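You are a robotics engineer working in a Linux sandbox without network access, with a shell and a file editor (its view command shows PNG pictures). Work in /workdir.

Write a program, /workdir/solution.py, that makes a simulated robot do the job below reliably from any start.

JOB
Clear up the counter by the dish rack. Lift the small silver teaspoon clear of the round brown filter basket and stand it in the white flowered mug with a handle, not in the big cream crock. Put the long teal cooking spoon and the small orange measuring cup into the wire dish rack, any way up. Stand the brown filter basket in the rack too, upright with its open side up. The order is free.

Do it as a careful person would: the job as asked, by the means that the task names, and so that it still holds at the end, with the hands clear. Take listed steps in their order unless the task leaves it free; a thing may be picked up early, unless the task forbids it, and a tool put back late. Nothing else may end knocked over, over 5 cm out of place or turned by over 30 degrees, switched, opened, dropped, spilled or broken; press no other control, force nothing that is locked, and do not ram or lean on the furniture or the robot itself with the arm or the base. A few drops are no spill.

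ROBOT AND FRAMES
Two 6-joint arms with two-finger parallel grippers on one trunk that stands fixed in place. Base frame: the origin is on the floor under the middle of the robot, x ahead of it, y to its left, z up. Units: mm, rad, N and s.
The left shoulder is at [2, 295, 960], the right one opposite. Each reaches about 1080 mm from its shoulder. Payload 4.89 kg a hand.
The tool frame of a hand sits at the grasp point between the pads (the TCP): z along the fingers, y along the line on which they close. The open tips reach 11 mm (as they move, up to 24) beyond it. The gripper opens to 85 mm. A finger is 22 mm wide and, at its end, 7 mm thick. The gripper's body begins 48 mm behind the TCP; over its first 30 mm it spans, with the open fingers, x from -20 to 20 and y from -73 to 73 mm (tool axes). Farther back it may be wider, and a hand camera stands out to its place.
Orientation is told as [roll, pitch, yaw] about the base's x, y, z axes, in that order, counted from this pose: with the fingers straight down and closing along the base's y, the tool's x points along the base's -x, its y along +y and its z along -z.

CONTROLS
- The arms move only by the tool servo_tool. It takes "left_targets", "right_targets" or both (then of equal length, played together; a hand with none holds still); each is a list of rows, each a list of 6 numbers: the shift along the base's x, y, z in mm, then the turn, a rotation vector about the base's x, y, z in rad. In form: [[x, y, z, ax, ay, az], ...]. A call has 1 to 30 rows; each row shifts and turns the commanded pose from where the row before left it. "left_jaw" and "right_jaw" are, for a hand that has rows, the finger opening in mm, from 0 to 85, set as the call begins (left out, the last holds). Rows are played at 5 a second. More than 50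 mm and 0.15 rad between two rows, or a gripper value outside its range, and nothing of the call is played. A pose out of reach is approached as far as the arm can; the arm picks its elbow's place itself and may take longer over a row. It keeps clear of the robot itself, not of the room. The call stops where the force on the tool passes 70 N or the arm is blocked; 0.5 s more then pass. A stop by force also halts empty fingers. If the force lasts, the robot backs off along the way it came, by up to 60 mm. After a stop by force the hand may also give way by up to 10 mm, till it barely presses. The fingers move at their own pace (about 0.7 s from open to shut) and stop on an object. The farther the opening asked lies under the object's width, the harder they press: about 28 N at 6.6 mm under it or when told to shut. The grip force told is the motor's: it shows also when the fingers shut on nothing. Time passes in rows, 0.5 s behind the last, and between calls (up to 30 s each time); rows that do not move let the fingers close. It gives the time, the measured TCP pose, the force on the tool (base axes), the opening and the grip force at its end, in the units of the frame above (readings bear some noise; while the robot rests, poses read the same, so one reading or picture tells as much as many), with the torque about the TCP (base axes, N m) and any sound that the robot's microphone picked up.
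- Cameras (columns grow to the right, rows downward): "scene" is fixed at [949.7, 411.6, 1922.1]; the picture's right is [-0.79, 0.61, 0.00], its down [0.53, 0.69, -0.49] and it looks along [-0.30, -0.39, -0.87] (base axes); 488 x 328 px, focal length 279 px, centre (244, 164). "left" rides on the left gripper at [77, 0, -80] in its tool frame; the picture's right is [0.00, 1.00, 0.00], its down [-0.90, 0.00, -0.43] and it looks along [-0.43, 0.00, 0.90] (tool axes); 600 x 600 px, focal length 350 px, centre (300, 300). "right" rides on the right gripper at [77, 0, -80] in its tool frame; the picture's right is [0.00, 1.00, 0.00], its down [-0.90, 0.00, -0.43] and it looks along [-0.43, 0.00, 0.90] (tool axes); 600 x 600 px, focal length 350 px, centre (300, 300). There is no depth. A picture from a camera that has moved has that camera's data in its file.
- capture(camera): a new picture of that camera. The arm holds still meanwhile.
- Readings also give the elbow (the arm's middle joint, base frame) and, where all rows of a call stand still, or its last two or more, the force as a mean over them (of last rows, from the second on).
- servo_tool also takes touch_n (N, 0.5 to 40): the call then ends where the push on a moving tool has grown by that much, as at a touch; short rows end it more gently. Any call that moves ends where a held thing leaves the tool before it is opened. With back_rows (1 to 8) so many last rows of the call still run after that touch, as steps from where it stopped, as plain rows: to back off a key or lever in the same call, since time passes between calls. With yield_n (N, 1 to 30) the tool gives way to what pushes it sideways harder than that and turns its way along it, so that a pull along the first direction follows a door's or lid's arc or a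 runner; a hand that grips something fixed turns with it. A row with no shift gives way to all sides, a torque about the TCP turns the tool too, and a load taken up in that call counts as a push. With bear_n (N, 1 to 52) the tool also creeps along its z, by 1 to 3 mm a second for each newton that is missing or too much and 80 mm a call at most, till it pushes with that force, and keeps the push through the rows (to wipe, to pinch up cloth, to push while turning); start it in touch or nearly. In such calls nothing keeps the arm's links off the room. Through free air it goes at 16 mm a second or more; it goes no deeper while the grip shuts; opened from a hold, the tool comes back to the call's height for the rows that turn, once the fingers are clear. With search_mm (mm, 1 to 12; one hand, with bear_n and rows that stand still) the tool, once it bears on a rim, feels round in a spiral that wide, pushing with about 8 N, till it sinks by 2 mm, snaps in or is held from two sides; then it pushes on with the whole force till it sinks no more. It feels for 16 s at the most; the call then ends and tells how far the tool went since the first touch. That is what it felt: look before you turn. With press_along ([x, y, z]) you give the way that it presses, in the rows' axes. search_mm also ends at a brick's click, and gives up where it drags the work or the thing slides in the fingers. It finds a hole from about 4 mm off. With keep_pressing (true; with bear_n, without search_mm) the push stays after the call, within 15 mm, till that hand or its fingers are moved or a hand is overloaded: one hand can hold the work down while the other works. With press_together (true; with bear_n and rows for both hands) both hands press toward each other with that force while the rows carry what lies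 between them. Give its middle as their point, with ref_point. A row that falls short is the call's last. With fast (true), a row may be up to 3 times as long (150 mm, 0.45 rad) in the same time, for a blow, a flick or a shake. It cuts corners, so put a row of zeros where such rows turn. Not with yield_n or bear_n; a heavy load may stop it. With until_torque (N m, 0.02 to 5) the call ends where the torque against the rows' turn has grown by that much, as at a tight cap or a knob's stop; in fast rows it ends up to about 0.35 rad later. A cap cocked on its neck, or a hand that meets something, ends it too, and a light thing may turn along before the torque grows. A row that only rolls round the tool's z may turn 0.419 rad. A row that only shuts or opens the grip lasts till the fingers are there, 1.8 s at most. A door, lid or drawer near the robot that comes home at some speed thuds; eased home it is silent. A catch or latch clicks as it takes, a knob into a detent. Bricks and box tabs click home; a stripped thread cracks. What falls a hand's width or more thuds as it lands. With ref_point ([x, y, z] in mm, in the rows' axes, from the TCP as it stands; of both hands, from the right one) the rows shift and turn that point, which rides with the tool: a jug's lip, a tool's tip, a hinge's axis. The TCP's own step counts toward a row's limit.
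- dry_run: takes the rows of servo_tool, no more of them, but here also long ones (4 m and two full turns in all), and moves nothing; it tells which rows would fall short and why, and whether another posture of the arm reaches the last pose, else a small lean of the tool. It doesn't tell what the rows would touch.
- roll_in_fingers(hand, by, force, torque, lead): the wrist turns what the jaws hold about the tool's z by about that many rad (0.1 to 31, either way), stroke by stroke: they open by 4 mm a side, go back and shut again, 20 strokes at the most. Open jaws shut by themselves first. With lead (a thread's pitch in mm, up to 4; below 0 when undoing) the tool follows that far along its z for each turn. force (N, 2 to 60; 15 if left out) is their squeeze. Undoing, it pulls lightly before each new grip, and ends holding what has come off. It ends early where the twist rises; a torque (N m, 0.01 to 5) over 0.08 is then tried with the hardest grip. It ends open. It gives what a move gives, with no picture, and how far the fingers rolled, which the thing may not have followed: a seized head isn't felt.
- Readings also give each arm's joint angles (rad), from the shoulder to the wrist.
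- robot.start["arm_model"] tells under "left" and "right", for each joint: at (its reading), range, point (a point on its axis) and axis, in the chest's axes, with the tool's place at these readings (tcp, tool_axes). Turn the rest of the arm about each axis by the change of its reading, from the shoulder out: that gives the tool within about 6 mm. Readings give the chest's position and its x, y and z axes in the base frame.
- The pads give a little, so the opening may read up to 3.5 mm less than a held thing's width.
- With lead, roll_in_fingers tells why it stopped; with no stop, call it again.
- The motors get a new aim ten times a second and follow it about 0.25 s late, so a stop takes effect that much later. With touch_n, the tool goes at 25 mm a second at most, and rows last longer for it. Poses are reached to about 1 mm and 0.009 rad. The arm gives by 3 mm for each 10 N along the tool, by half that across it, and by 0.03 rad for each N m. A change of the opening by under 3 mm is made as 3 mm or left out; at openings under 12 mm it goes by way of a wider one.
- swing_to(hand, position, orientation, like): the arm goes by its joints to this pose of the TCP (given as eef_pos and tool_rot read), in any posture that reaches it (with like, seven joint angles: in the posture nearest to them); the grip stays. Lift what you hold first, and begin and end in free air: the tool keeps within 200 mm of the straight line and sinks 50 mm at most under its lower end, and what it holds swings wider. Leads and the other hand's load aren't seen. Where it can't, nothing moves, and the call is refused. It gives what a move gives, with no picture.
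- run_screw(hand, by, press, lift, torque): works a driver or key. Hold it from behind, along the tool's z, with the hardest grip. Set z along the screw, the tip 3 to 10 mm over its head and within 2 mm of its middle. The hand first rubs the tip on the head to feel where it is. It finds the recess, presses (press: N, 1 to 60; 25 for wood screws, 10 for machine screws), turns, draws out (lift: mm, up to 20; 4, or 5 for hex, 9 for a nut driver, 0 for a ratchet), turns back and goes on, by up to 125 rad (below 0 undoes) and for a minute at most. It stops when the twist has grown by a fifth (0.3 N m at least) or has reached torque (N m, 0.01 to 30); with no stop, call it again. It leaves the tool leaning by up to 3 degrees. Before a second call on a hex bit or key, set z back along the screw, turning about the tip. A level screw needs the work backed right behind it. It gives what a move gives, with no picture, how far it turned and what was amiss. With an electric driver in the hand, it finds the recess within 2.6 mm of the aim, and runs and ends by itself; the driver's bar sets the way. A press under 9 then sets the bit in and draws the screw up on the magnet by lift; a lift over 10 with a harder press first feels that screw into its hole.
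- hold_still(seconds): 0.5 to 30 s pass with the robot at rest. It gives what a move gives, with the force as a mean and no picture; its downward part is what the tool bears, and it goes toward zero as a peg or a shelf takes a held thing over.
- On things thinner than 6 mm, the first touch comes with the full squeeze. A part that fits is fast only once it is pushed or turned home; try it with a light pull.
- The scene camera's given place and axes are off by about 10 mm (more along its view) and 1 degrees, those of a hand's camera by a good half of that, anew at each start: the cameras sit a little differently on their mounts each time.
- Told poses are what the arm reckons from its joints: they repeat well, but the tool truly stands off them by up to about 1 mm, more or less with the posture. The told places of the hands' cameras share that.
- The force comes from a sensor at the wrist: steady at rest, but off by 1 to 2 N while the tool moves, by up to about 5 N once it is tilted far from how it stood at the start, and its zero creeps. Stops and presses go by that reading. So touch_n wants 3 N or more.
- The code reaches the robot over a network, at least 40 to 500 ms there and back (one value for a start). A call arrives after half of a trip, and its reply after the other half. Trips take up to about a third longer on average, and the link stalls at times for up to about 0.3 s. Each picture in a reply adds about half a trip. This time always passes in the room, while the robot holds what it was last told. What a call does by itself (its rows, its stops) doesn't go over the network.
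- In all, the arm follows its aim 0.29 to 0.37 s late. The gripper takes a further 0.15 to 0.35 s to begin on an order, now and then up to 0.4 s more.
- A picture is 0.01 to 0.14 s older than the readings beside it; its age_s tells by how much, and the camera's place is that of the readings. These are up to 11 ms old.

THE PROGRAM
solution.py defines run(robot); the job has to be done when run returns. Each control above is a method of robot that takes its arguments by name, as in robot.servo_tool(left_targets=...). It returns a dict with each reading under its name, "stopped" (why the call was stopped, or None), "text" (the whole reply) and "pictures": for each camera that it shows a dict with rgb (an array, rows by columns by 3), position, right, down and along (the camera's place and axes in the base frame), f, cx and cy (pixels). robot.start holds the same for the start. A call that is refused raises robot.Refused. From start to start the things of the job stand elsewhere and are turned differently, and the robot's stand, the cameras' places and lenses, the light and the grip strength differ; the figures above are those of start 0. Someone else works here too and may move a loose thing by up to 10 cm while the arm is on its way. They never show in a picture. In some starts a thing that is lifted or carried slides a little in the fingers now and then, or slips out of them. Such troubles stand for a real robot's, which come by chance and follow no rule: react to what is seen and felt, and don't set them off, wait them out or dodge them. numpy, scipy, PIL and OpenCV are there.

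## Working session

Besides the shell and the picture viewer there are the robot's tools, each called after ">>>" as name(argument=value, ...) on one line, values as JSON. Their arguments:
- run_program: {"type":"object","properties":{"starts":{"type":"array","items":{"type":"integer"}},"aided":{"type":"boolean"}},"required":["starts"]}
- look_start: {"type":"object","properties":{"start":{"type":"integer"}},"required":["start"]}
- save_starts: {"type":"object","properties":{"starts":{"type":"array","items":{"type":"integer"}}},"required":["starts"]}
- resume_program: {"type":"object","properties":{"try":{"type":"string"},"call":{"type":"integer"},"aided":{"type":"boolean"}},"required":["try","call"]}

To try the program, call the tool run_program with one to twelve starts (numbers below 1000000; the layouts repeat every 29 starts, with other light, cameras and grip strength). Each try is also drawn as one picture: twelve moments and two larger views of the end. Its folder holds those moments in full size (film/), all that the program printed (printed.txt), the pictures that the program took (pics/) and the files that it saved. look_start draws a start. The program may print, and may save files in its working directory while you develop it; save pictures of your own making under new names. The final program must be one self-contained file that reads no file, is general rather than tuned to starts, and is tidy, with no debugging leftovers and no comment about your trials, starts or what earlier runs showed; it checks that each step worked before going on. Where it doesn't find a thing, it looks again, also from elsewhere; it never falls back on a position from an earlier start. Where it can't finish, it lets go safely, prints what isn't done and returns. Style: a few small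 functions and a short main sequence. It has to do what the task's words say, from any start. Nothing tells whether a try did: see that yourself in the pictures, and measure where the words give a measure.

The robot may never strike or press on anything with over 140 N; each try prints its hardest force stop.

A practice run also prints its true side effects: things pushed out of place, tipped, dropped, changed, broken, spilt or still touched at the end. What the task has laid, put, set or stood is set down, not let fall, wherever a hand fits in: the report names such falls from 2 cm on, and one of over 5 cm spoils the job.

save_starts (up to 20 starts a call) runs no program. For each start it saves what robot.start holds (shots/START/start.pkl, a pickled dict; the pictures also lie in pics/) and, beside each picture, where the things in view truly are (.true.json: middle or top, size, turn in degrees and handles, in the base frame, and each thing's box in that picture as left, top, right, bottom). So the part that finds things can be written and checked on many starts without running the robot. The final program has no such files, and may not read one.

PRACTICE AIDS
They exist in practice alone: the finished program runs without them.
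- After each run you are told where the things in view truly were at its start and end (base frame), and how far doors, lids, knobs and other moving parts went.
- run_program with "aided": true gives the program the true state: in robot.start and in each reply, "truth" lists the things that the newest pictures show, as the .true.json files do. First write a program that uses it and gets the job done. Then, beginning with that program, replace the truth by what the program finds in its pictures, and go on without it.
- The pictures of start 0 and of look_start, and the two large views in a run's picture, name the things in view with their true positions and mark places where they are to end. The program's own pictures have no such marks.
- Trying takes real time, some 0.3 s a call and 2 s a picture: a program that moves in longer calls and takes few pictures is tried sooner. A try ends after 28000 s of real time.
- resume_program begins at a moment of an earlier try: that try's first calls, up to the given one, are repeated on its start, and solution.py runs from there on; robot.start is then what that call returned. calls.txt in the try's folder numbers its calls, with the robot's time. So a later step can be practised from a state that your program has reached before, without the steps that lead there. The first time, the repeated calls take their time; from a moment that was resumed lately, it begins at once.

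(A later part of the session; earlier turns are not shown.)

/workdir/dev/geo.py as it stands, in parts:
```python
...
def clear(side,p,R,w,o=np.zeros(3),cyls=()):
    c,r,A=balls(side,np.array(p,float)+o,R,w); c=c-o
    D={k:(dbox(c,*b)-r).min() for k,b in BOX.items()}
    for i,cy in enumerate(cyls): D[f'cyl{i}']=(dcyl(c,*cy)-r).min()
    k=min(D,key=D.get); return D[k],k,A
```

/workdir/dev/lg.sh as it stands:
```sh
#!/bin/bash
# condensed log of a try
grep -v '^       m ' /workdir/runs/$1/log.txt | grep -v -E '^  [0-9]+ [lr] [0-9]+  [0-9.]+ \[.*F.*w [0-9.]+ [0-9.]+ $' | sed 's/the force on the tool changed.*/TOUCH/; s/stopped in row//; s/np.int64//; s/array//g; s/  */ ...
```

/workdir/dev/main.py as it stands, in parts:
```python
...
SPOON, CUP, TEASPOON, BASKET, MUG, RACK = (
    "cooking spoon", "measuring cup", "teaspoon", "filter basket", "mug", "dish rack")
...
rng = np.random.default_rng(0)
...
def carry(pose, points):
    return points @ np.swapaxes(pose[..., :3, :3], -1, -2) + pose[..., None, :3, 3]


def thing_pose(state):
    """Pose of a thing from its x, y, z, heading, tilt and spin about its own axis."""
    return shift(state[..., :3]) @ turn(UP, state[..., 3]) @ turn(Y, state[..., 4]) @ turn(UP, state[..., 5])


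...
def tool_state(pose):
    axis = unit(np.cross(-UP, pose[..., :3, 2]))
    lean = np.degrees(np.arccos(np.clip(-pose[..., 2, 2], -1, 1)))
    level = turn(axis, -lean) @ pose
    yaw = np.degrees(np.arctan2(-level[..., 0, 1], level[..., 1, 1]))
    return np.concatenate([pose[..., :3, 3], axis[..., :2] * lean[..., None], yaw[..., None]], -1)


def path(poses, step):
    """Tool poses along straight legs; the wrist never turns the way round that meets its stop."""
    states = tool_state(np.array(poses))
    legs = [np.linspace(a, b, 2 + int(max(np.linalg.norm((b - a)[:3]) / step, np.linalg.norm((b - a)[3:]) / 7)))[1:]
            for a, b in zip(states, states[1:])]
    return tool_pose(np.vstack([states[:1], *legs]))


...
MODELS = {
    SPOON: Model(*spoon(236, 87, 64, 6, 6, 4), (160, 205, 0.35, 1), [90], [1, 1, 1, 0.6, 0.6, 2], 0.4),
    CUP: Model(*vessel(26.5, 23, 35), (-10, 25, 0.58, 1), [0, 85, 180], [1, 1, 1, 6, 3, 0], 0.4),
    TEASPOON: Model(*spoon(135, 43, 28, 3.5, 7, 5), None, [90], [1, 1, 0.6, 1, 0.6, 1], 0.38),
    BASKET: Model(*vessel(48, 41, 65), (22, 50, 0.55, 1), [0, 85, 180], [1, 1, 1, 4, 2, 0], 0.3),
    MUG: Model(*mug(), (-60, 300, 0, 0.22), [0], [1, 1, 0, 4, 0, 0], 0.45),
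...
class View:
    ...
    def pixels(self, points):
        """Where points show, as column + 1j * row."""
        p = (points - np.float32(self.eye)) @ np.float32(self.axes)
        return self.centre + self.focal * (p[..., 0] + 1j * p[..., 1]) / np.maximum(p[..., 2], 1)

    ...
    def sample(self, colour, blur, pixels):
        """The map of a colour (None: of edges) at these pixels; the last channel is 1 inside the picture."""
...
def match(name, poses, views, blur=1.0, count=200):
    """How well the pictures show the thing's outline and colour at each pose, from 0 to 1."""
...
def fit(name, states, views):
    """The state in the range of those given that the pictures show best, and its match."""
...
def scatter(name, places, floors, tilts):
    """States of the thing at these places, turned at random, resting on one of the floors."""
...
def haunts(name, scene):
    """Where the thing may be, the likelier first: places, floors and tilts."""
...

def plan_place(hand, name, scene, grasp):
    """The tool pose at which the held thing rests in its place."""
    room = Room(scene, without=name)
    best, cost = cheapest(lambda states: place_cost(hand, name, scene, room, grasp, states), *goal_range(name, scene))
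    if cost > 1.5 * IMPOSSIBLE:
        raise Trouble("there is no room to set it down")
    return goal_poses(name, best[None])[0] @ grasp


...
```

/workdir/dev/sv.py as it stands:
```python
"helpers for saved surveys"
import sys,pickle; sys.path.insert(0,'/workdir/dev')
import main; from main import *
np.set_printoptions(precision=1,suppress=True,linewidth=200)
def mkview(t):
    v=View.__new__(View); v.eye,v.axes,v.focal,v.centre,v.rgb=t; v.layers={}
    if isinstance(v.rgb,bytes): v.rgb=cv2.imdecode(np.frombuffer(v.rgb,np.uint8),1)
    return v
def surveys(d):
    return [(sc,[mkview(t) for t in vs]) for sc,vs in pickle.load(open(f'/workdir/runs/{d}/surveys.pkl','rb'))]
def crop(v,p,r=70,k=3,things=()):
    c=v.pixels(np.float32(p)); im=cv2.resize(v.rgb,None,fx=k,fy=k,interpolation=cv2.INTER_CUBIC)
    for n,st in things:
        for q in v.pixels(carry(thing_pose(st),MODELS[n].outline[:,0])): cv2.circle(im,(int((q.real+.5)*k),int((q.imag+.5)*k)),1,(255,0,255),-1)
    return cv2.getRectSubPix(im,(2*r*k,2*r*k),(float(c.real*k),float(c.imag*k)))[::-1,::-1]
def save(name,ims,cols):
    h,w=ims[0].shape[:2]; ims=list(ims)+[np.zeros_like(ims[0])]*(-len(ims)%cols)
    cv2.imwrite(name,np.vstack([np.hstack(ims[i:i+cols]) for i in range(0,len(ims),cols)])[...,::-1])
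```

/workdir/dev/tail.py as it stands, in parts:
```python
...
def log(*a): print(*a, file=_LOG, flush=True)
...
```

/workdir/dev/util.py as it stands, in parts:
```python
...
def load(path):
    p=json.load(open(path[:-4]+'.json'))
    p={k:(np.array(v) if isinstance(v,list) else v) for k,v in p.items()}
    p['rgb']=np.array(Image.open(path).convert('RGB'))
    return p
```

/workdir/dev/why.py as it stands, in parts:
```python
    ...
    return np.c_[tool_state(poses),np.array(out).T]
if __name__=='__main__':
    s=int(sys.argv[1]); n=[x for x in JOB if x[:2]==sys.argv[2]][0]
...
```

View /tmp/a.png

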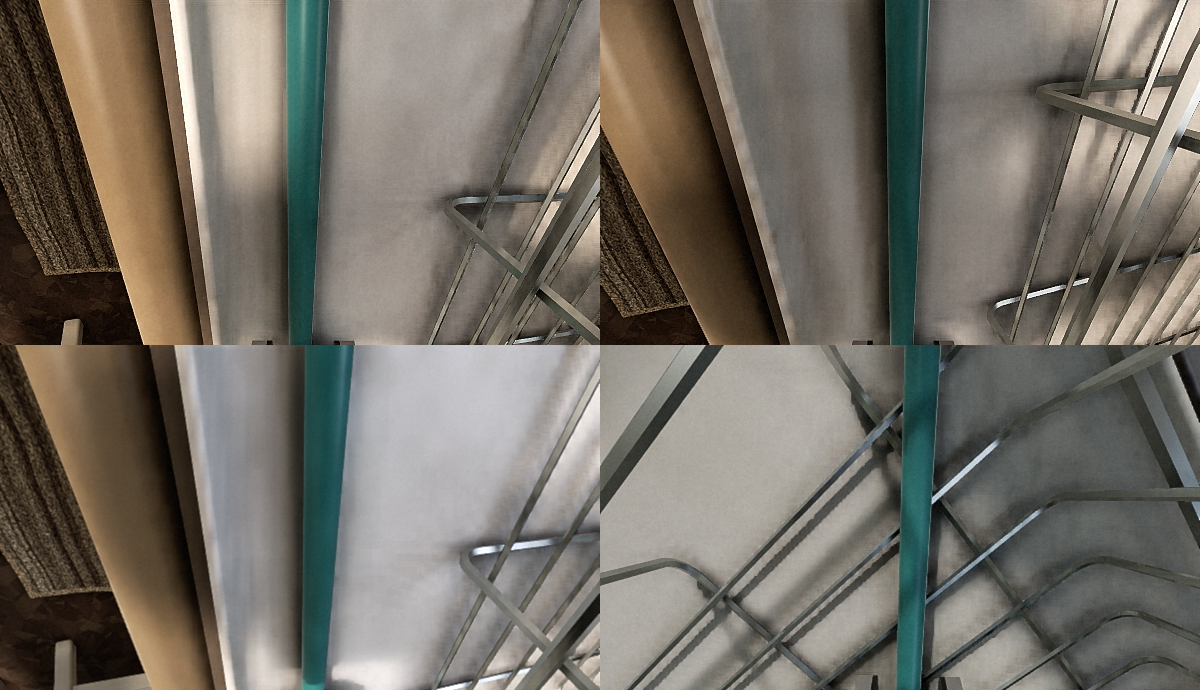

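```bash
cd /workdir && python3 -W ignore - <<'E'
import sys,pickle,glob; sys.path.insert(0,'dev')
from sv import *
for f in sorted(glob.glob('runs/013_*/overmug*.pkl')):
    sc,v,t=pickle.load(open(f,'rb')); T=t[TEASPOON]
    print(f[5:], 'centre in tool', carry(np.linalg.inv(sc['hand']),np.array([T['centre']]))[0], 'expected', np.linalg.inv(sc['grasp'])[:3,3], T['tilt'], np.degrees(np.arcsin((sc['hand']@np.linalg.inv(sc['grasp']))[2,2])).round(), tool_state(sc['hand']))
print(T)
E
for s in 0 2 9 10 11 16; do echo $s; dev/lg.sh 013_start$s | awk '/plan_grasp/{n=$3$4} /plan_place/{p=$0} /29 .*touch_n.: 4/{print n, p, $0}' | sed -E 's/\{.*\}//; s/F \[[^]]*\]//; s/plan_place//' | cut -c1-150; done; grep -A3 "^  137 r" runs/013_start10/log.txt | cut -c1-200;  grep "^  13[89] r" runs/013_start10/log.txt | cut -c1-200
```

```text
013_start0/overmug11.pkl centre in tool [59.8  0.9 17.4] expected [62.3 -0.3 17.9] 73 72.0 [ 827.2 -382.  1176.8   -1.   -66.2    0.1]
013_start10/overmug07.pkl centre in tool [63.7 -0.3 18.7] expected [62.  -0.1 18.4] 73 72.0 [ 767.5 -448.9 1176.8   -0.5  -66.3    2.2]
013_start11/overmug15.pkl centre in tool [62.4 -0.1 12.8] expected [62.7  0.2  9.9] 73 72.0 [ 805.1 -416.4 1175.3  -19.7  -69.9  -12.7]
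013_start16/overmug07.pkl centre in tool [61.7  1.6 14.4] expected [63.8  0.1 16.5] 75 74.0 [ 648.  -420.7 1179.5  -12.8  -66.8  -12.1]
013_start16/overmug10.pkl centre in tool [ -6.   -7.4 222.9] expected [ 4.6 -1.4 72.3] 71 87.0 [ 646.6 -410.3 1189.9    0.2    0.2  -44.1]
013_start2/overmug07.pkl centre in tool [65.3  0.5 12.6] expected [63.5 -0.5 14.6] 73 72.0 [ 780.6 -294.  1177.7   -7.   -69.7   -3.5]
013_start2/overmug14.pkl centre in tool [-34.4   0.6 222.1] expected [ 1.9 -2.7 72.7] 72 87.0 [ 746.7 -293.4 1189.9   -0.3   -0.3   -4.9]
013_start9/overmug07.pkl centre in tool [61.5 -0.6 13. ] expected [62.4  0.2 12.3] 74 72.0 [ 805.5 -429.2 1176.4  -14.2  -70.4   -8. ]
013_start9/overmug12.pkl centre in tool [-18.4  27.9  68.8] expected [-7.3  2.4 72. ] 42 76.0 [ 814.6 -433.  1183.7    2.4   -8.8  -31.6]
{'name': 'teaspoon', 'centre': [855.0, -416.0, 1121.0], 'size': [28.0, 135.0, 8.0], 'yaw': 155.0, 'tilt': 42, 'foot_top_z': [1073.0, 1168.0]}
0
'cookingspoon',  [896.2 211.6 926.7 12.9 -2.5 -7.9] t 0.7  75 l 29  178.4 [897.4 212. 937.9 13.1 -2.5 -7.8]  w 11.9 27.8 20 (left hand): TOUCH
'measuringcup',  [910. 116.1 939. 17.1 -28. 31.1] t 1.2  123 r 29  310.2 [910.4 116.7 941.4 17. -27.7 30.9]  w 52.1 26.6 24 (right hand): TOUCH
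'teaspoon',20,  [ 838.9 -387.2 1050.3 7. -57.4 1.4] t 2.6  156 r 29  410.2 [ 839. -387.3 1037.2 6.6 -57.3 1.1]  w 14.3 27.6 
'filterbasket',  [807.6 109.4 977.3 6.2 -15.6 23.8] t 1.8  185 r 29  495.1 [807.8 109.1 983. 6.1 -15.6 23.6]  w 5.2 26.5 23 (right hand): TOUCH
2
'cookingspoon',  [905.4 259.2 930.1 20.5 -3.2 -7. ] t 0.7  51 l 29  134.2 [905.8 258.9 939.1 20.5 -3.4 -7.1]  w 12.0 31.0 22 (left hand): TOUCH
'measuringcup',  [902.1 166.7 939.2 20.3 -32.9 31.6] t 1.1  79 r 29  226.5 [902.4 166.1 942.7 20.2 -32.8 31.4]  w 52.8 30.5 24 (right hand): TOUCH
'teaspoon',24,  [ 775.9 -291.1 1054. -17.5 -74.2 -4.7] t 3.4  112 r 29  337.5 [ 776.2 -291.6 1041. -17.7 -74.2 -5. ]  w 14.4 30.5 
'teaspoon',25,  [ 768.2 -293.1 1047.7 -0. -0. 3.1] t 3.8  193 r 29  604.2 [ 768.3 -292.7 1085.5 0.1 -0.2 3. ]  w 4.8 28.3 7 (right hand): TOUCH
'filterbasket',  [815. 169.7 976. 4.8 -27.6 10.4] t 2.9  224 r 29  709.5 [814.6 170.7 979.9 4.5 -27.7 10.8]  w 6.4 30.3 24 (right hand): TOUCH
9
'measuringcup',  [957.8 66.3 938.2 19. -31.4 31.3] t 1.3  79 r 29  228.6 [958.1 66.2 939.4 19.1 -31.7 31.2]  w 51.9 43.1 25 (right hand): TOUCH
'teaspoon',36,  [ 915.9 -433.2 1033.7 -8.5 -71.4 -3.3] t 3.4  112 r 29  340.6 [ 915.7 -433.1 1031.4 -8.5 -71.6 -3.3]  w 14.4 42.8 28 (right hand): TOU
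'filterbasket',  [856.1 65.1 978.2 7.1 -18. 23.5] t 2.6  141 r 29  440.7 [855.2 65.9 982. 6.6 -18.3 23.8]  w 5.6 41.2 24 (right hand): TOUCH
'teaspoon',26,  [ 870.4 -433.2 1042.1 2.5 -8.8 -31.5] t 3.1  174 r 29  549.5 [ 847.1 -435.1 1009.7 22.5 -33.5 -76.2]  w 4.8 39.9 26 (right hand): TOUC
10
'cookingspoon',  [904.1 209.2 930.9 21.3 -6.6 -6. ] t 0.7  51 l 29  112.9 [903.6 209.5 939.3 21.4 -6.6 -5.8]  w 12.0 42.5 22 (left hand): TOUCH
'measuringcup',  [909.2 119.8 939. 15.6 -29.6 28.1] t 1.1  79 r 29  193.6 [908.2 119.3 938.8 16.1 -29.6 28.3]  w 52.0 37.2 25 (right hand): TOUCH
'teaspoon',25,  [ 782.6 -462. 1050.7 10.2 -54.3 -4.3] t 2.8  112 r 29  294.7 [ 783. -461.9 1037.8 10.1 -54.5 -4.1]  w 14.4 42.2 
11
'cookingspoon',  [952.9 211.2 939.6 6.2 -13.6 -2.5] t 0.7  147 l 29  369.9 [953.7 210.5 943.7 6.2 -13.5 -2.4]  w 11.9 20.8 23 (left hand): TOUCH
'measuringcup',  [950.3 120.8 937.1 24.6 -36.1 33.8] t 1.1  175 r 29  452.3 [950. 120.8 940. 24.5 -36.2 33.7]  w 53.1 20.7 24 (right hand): TOUCH
'teaspoon',32,  [ 808.1 -428.5 1050.1 6.9 -66.9 -7.5] t 3.0  208 r 29  551.5 [ 809.1 -428.3 1039.8 6.8 -66.6 -7.7]  w 14.5 20.6 
'filterbasket',  [879.8 121.6 977. 2. -35.3 3.6] t 2.0  237 r 29  640.5 [880.8 122.1 991.3 2.1 -35.2 3.7]  w 5.5 19.2 19 (right hand): TOUCH
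16
'cookingspoon',  [852.3 152.4 933.2 24.7 -3.4 -4. ] t 0.9  51 l 29  107.1 [852.3 152.1 937.3 24.6 -3.5 -3.7]  w 12.2 41.2 24 (left hand): TOUCH
'measuringcup',  [860.4 67.2 940.2 7.7 -15.5 25.2] t 1.5  79 r 29  185.7 [860.4 66.8 942.1 7.6 -15.5 25.1]  w 52.4 39.4 25 (right hand): TOUCH
'teaspoon',25,  [ 649.4 -417.6 1036.3 -9.7 -67. -6.5] t 2.9  112 r 29  283.1 [ 649.1 -417.3 1032.3 -9.7 -67.1 -6.6]  w 14.4 40.8 27 (right hand): TOUC
  137 r 1 {'right_jaw': 0} 365.5 [ 834.3 -102.6  963.8    9.   -15.2   36.4] F [0.5, 0.3, 2.3] w 5.6 40.2 
  138 r 13  368.9 [ 814.6 -103.6 1113.4    9.2  -13.9   35.7] F [-0.3, 0.5, -1.5] w 5.2 40.0 
pick_up [-0.7 -0.1 -1.6] t 0.4
plan_place [807.7 116.2 975.4   6.2 -15.7  23.5] t 2.5
  138 r 13  368.9 [ 814.6 -103.6 1113.4    9.2  -13.9   35.7] F [-0.3, 0.5, -1.5] w 5.2 40.0 
  139 r 9  374.1 [ 752.1  116.6 1114.     6.   -16.3   23.2] F [0.3, -0.6, -0.5] w 0.0 29.9 stopped in row 9 (right hand): the held thing left the tool; the comma
```

```bash
cd /workdir && python3 -W ignore - <<'E'
import sys,pickle,glob; sys.path.insert(0,'dev')
from sv import *
ims=[]
for f in ['013_start0/overmug11','013_start10/overmug07','013_start2/overmug07','013_start16/overmug07']:
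    sc,v,t=pickle.load(open(f'runs/{f}.pkl','rb')); T=t[TEASPOON]
    for x in v: ims.append(crop(mkview(x),np.array(T['centre'])-[0,0,50],r=100,k=2))
save('/tmp/a.png',ims,4)
ims=[]
for f in ['013_start0/survey12','013_start10/survey08','013_start2/survey08','013_start9/survey08']:
    sc,v,t=pickle.load(open(f'runs/{f}.pkl','rb')); T=t[TEASPOON]
    for x in v[3:]: ims.append(crop(mkview(x),np.array(T['centre']),r=60,k=3))
save('/tmp/b.png',ims,3)
E
```

```text
(no output)
```

View /tmp/a.png

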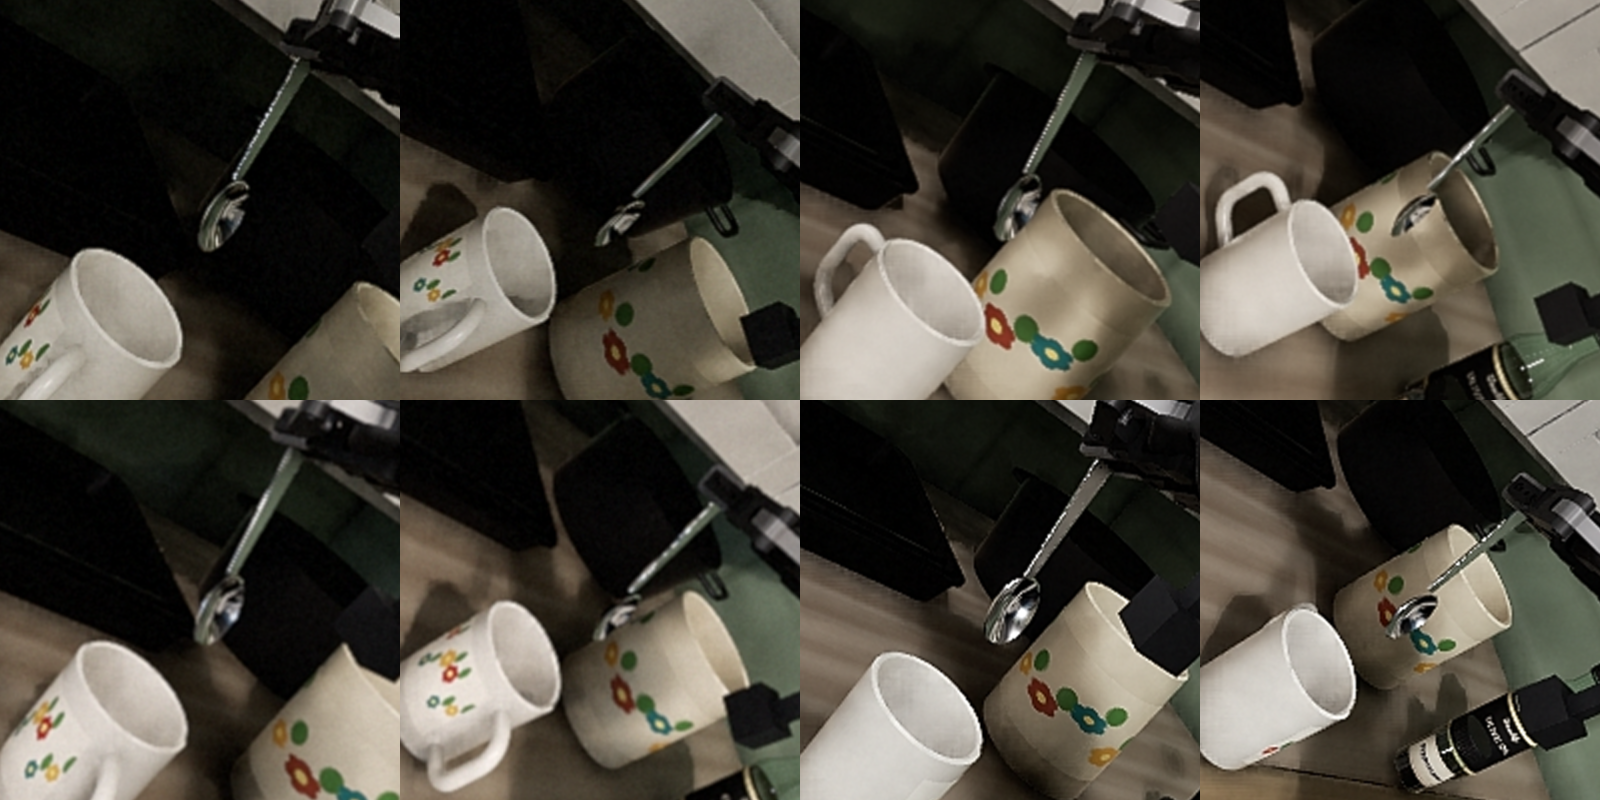

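View /tmp/b.png

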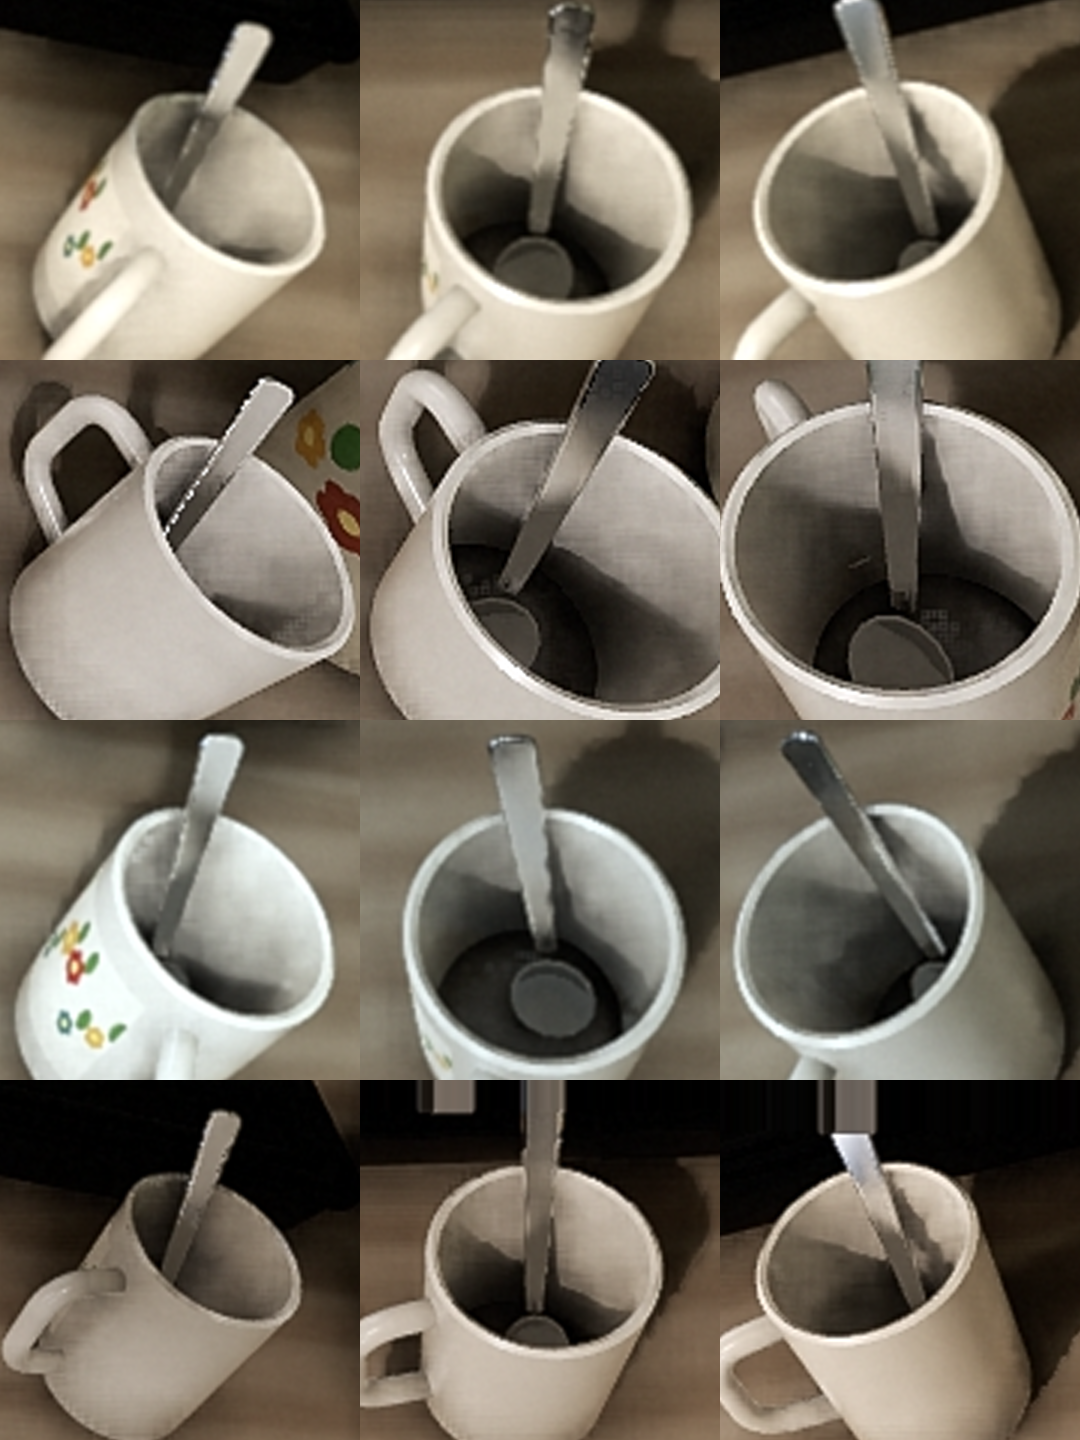

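```bash
cd /workdir && cat > dev/ts.py <<'E'
"teaspoon dataset"
import sys,pickle,glob; sys.path.insert(0,'/workdir/dev')
from sv import *
def load(f):
    sc,v,t=pickle.load(open(f if f.endswith('pkl') else f'/workdir/runs/{f}.pkl','rb')); return sc,[mkview(x) for x in v],t
def seeds_near(T,n=6000):
    c=np.array(T['centre']); st=np.c_[c+rng.normal(0,2.5,(n,3)),rng.uniform(-180,180,n),90-T['tilt']+rng.normal(0,2,n),rng.uniform(0,360,n)]
    return st
E
python3 -W ignore - <<'E'
import sys; sys.path.insert(0,'dev')
from ts import *
ims=[];out=[]
for f in ['013_start0/survey01','013_start16/survey01','013_start0/survey12','013_start10/survey08','013_start2/survey08','013_start9/survey08','013_start0/overmug11','013_start16/overmug07','013_start2/overmug07','013_start10/overmug07']:
    sc,v,t=load(f); T=t[TEASPOON]
    v=v[-3:]
    st=seeds_near(T,20000)
    if 'hand' in sc:
        h=sc['hand']@np.linalg.inv(sc['grasp']); st=np.r_[h[:3,3],Rotation.from_matrix(h[:3,:3]).as_euler('ZYZ',degrees=True)][None]
    elif T['tilt']<5: st=sc[TEASPOON][None]
    else: st[:,3]=rng.normal(T['yaw']-90,4,len(st)); st[:,5]=rng.normal(180,25,len(st))
    s,m=fit(TEASPOON,st,v); print(f,s,round(m,2),T['centre'],T['yaw'],T['tilt'],[round(float(match(TEASPOON,thing_pose(s[None]),[x])[0]),2) for x in v])
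    out.append((f,s)); ims.append(crop(v[-2],s[:3],r=65,k=3,things=[(TEASPOON,s)]))
pickle.dump(out,open('/tmp/tsfit.pkl','wb'))
save('/tmp/a.png',ims[:8],4)
E
```

```text
013_start0/survey01 [ 862.2 -144.3  967.1   89.9   90.6  172.6] 0.6 [860.0, -141.0, 969.0] 180.0 0 [0.61, 0.58, 0.59]
013_start16/survey01 [ 809.  -194.4  968.4   89.    91.1  176.6] 0.6 [810.0, -191.0, 969.0] 180.0 0 [0.62, 0.59, 0.59]
013_start0/survey12 [ 831.8 -386.2  966.9   -5.3   19.8  176.3] 0.36 [828.0, -383.0, 968.0] 83.0 69 [0.37, 0.35, 0.37]
013_start10/survey08 [ 768.8 -453.9  964.   -21.4   25.5  178.2] 0.36 [766.0, -453.0, 965.0] 70.0 64 [0.35, 0.32, 0.43]
013_start2/survey08 [ 782.6 -296.4  965.7   21.8   20.5  151.2] 0.42 [782.0, -297.0, 968.0] 88.0 72 [0.38, 0.53, 0.34]
013_start9/survey08 [ 933.8 -446.1  949.7   18.5   24.   220.2] 0.27 [914.0, -436.0, 966.0] 87.0 67 [0.39, 0.14, 0.24]
013_start0/overmug11 [ 817.8 -384.7 1114.3   12.3   16.5  169.6] 0.49 [819.0, -382.0, 1115.0] 99.0 73 [0.45, 0.52]
013_start16/overmug07 [ 639.8 -418.5 1115.4  -11.2   15.6 -173.6] 0.4 [639.0, -416.0, 1117.0] 86.0 75 [0.47, 0.32]
013_start2/overmug07 [ 771.7 -294.4 1112.8   -1.4   20.1  181.4] 0.47 [770.0, -295.0, 1112.0] 97.0 73 [0.48, 0.47]
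013_start10/overmug07 [ 766.  -456.5 1107.3   19.    12.9  188.2] 0.36 [759.0, -452.0, 1111.0] 100.0 73 [0.3, 0.41]
```

View /tmp/a.png

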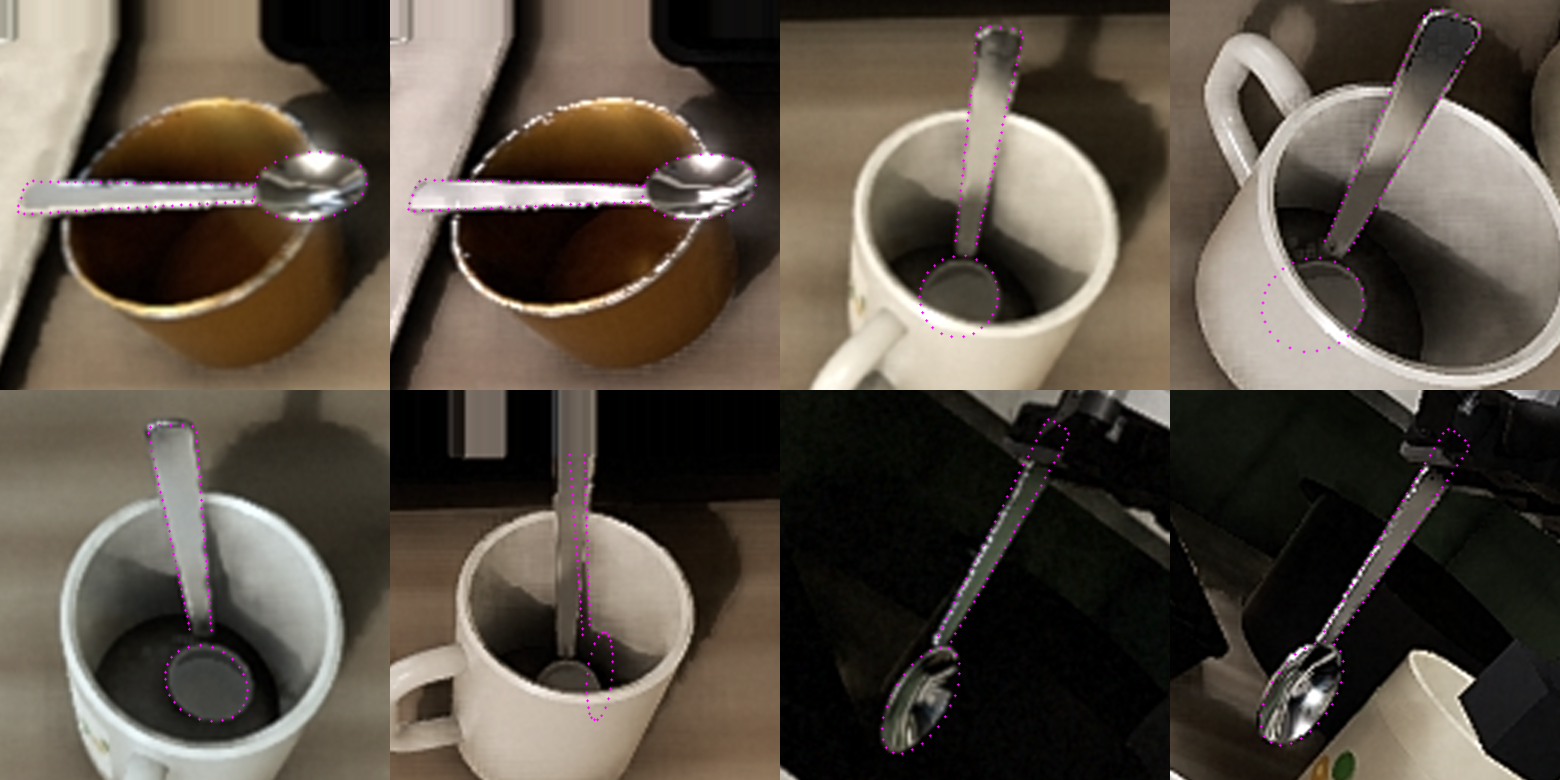

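```bash
cd /workdir && cat > dev/ts2.py <<'E'
import sys,os; sys.path.insert(0,'/workdir/dev')
from ts import *
P=dict(gam=1.0,thr=0.02,face=0,res=0,floor=2,occ=0,ends=1)
P.update(eval('dict('+(sys.argv[1] if len(sys.argv)>1 else '')+')'))
def edge_map(image):
    image=np.float32(np.log(image+P['gam']) if P['gam']<1 else image)
    slope = cv2.Sobel(image, -1, 1, 0, scale=1 / 8) + 1j * cv2.Sobel(image, -1, 0, 1, scale=1 / 8)
    square = (slope ** 2).mean(axis=2)
    square /= np.abs(square) + P['thr'] ** 2
    return np.dstack([square.real, square.imag])
main.edge_map=edge_map
SC={}
_m=main.match
def match(name, poses, views, blur=1.0, count=200):
    if name!=TEASPOON: return _m(name,poses,views,blur,count)
    model, poses = MODELS[name], np.float32(poses)
    outline = np.float32(model.outline[np.linspace(0, len(model.outline) - 1, min(len(model.outline), count)).astype(int)])
    points, ahead = (carry(poses, p) for p in (outline[:, 0], outline.sum(axis=1)))
    tot=seen=0
    for view in views:
        at = view.pixels(points)
        way = np.exp(2j * np.angle(view.pixels(ahead) - at))
        edge = view.sample(None, blur, at)
        ray=poses[:,:3,3]-view.eye; d=np.linalg.norm(ray,axis=1)
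        w=(np.abs((ray*poses[:,:3,0]).sum(1))/d)**P['face']*np.minimum(1,400/d)**P['res']
        vis=1
        if P['occ']:
            for n,r,h in ((MUG,37,47.5),(BASKET,46,32.5)):
                if n in SC:
                    c=SC[n]; top=c[2]+h; t=np.maximum((top-points[...,2])/(view.eye[2]-points[...,2]),0)
                    inside=np.hypot(points[...,0]-c[0],points[...,1]-c[1])<r
                    q=points[...,:2]+t[...,None]*(view.eye[:2]-points[...,:2])-c[:2]
                    vis=vis*((t==0)|(inside==(np.hypot(q[...,0],q[...,1])<r)))
        tot+=w*((-edge[..., 0] * way.real - edge[..., 1] * way.imag)*vis).mean(1); seen+=w*(edge[...,2]*vis).mean(1)
    return np.maximum(tot,0)/np.maximum(seen,min(P['floor'],P['floor']/3*len(views)))
main.match=match
if not P['ends']:
    M=MODELS[TEASPOON]; MODELS[TEASPOON]=M._replace(outline=np.array([o for i,o in enumerate(M.outline) if not any((o==p).all() for p in M.outline[:i])]))
FILES=['013_start0/survey01','013_start11/survey01','013_start9/survey01','013_start16/survey01','013_start2/survey01','013_start0/survey12','013_start0/survey14','013_start10/survey08','013_start2/survey08','013_start9/survey08','013_start9/survey13','013_start16/survey08','013_start16/survey11','013_start11/survey16']
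if __name__=='__main__':
  tr=[];fa=[]
  for f in FILES:
    sc,v,t=load(f); T=t[TEASPOON]; SC.clear(); SC.update(sc); row=''
    if '16/survey11' in f: del sc[BASKET]
    for k,(places,floors,tilts) in enumerate(haunts(TEASPOON,sc)):
        if k>2 and not os.environ.get('ALL'): break
        state, _ = fit(TEASPOON, scatter(TEASPOON, places, floors, tilts), v)
        turned = scatter(TEASPOON, state[:2] + rng.normal(0, 3, (2000, 2)), floors, tilts)
        state, score = fit(TEASPOON, np.vstack([state, turned]), v)
        ok=np.linalg.norm(state[:3]-T['centre'])<10; (tr if ok else fa).append(score); row+=f" {score:.2f}{'*' if ok else ' '}"
    if os.environ.get('V'): print(f,row)
  print(sys.argv[1:],len(tr),'true',np.sort(np.array(tr)*100).round(),'false',np.sort(np.array(fa)*100)[-6:].round())
E
r(){ python3 -W ignore dev/ts2.py "$1"; }
(r "face=1,res=1,floor=1.5"; r "face=2,res=1,floor=1,gam=0.15,thr=0.03"; r "face=2,res=2,floor=1,gam=0.15,thr=0.02,occ=1") & (r "face=2,res=2,floor=1"; r "face=2,res=2,floor=1,gam=0.15,thr=0.03,occ=1";r "face=2,res=2,floor=1,gam=0.15,thr=0.03,occ=1,ends=0"); wait
```

```text
['face=1,res=1,floor=1.5'] 7 true [40. 41. 42. 43. 49. 50. 53.] false [34. 35. 36. 36. 37. 39.]
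['face=2,res=2,floor=1'] 7 true [39. 42. 43. 44. 50. 51. 54.] false [37. 38. 38. 38. 39. 40.]
['face=2,res=1,floor=1,gam=0.15,thr=0.03'] 5 true [32. 39. 44. 49. 59.] false [41. 42. 42. 42. 43. 43.]
['face=2,res=2,floor=1,gam=0.15,thr=0.03,occ=1'] 7 true [36. 45. 52. 55. 55. 56. 57.] false [42. 45. 46. 47. 48. 51.]
['face=2,res=2,floor=1,gam=0.15,thr=0.02,occ=1'] 6 true [39. 55. 57. 58. 58. 60.] false [45. 45. 50. 52. 53. 53.]
['face=2,res=2,floor=1,gam=0.15,thr=0.03,occ=1,ends=0'] 6 true [54. 55. 56. 56. 57. 60.] false [51. 52. 53. 53. 54. 57.]
```

```bash
cd /workdir && cat > /tmp/t.py <<'E'
import sys; sys.path.insert(0,'/workdir/dev')
from ts2 import *
ims=[]
for f in ['013_start11/survey01','013_start0/survey12','013_start10/survey08','013_start9/survey13']:
    sc,v,t=load(f); T=t[TEASPOON]; SC.clear(); SC.update(sc); print(f,T['centre'])
    for k,(places,floors,tilts) in enumerate(haunts(TEASPOON,sc)):
        if k>2: break
        state, s0 = fit(TEASPOON, scatter(TEASPOON, places, floors, tilts), v)
        turned = scatter(TEASPOON, state[:2] + rng.normal(0, 3, (2000, 2)), floors, tilts)
        state, score = fit(TEASPOON, np.vstack([state, turned]), v)
        print('  ',state,round(s0,2),round(score,2),[round(float(match(TEASPOON,thing_pose(state[None]),[x])[0]),2) for x in v])
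        ims.append(crop(v[4],state[:3],r=65,k=2,things=[(TEASPOON,state)])); ims.append(crop(v[3],state[:3],r=65,k=2,things=[(TEASPOON,state)]))
save('/tmp/a.png',ims,6)
E
python3 -W ignore /tmp/t.py "face=2,res=2,floor=1,gam=0.15,thr=0.03,occ=1"
```

```text
013_start11/survey01 [910.0, -141.0, 969.0]
   [ 917.9 -159.7  958.8   90.6   89.   189.4] 0.4 0.42 [0.07, 0.13, 0.11, 0.53, 0.45, 0.18]
   [ 799.4 -434.9  943.8   66.4   45.7  160. ] 0.33 0.34 [0.0, 0.0, 0.0, 0.04, 0.3, 0.34]
   [ 924.9 -134.8  948.   120.8   55.2  165.7] 0.43 0.43 [0.0, 0.0, 0.04, 0.25, 0.55, 0.34]
013_start0/survey12 [828.0, -383.0, 968.0]
   [ 880.8 -184.7  976.4   67.9  101.5  189. ] 0.3 0.31 [0.07, 0.06, 0.14, 0.25, 0.36, 0.07]
   [ 826.3 -397.5  968.3   22.4   34.6  200. ] 0.37 0.39 [0.0, 0.0, 0.0, 0.05, 0.24, 0.49]
   [ 822.5 -149.3  951.9 -114.2   45.7  200. ] 0.28 0.3 [0.3, 0.22, 0.16, 0.2, 0.03, 0.0]
013_start10/survey08 [766.0, -453.0, 965.0]
   [ 886.  -179.4  974.3   68.4   98.3  189.8] 0.3 0.3 [0.06, 0.06, 0.13, 0.19, 0.39, 0.06]
   [ 768.4 -453.6  963.9  -21.7   26.1  182. ] 0.55 0.55 [0.0, 0.0, 0.0, 0.59, 0.48, 0.57]
   [ 908.5 -164.6  940.   109.1   52.   160. ] 0.31 0.32 [0.0, 0.0, 0.02, 0.27, 0.39, 0.21]
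013_start9/survey13 [919.0, -431.0, 960.0]
   [934.7  30.3 965.6  39.7 102.  184.6] 0.31 0.36 [0.32, 0.36, 0.25, 0.0, 0.01, 0.03]
   [ 918.4 -430.1  958.6    3.8   35.3  160.6] 0.54 0.55 [0.03, 0.0, 0.0, 0.66, 0.59, 0.34]
   [ 823.7   -4.   923.3 -115.2   47.3  174.9] 0.35 0.39 [0.35, 0.45, 0.15, 0.0, 0.0, 0.01]
```

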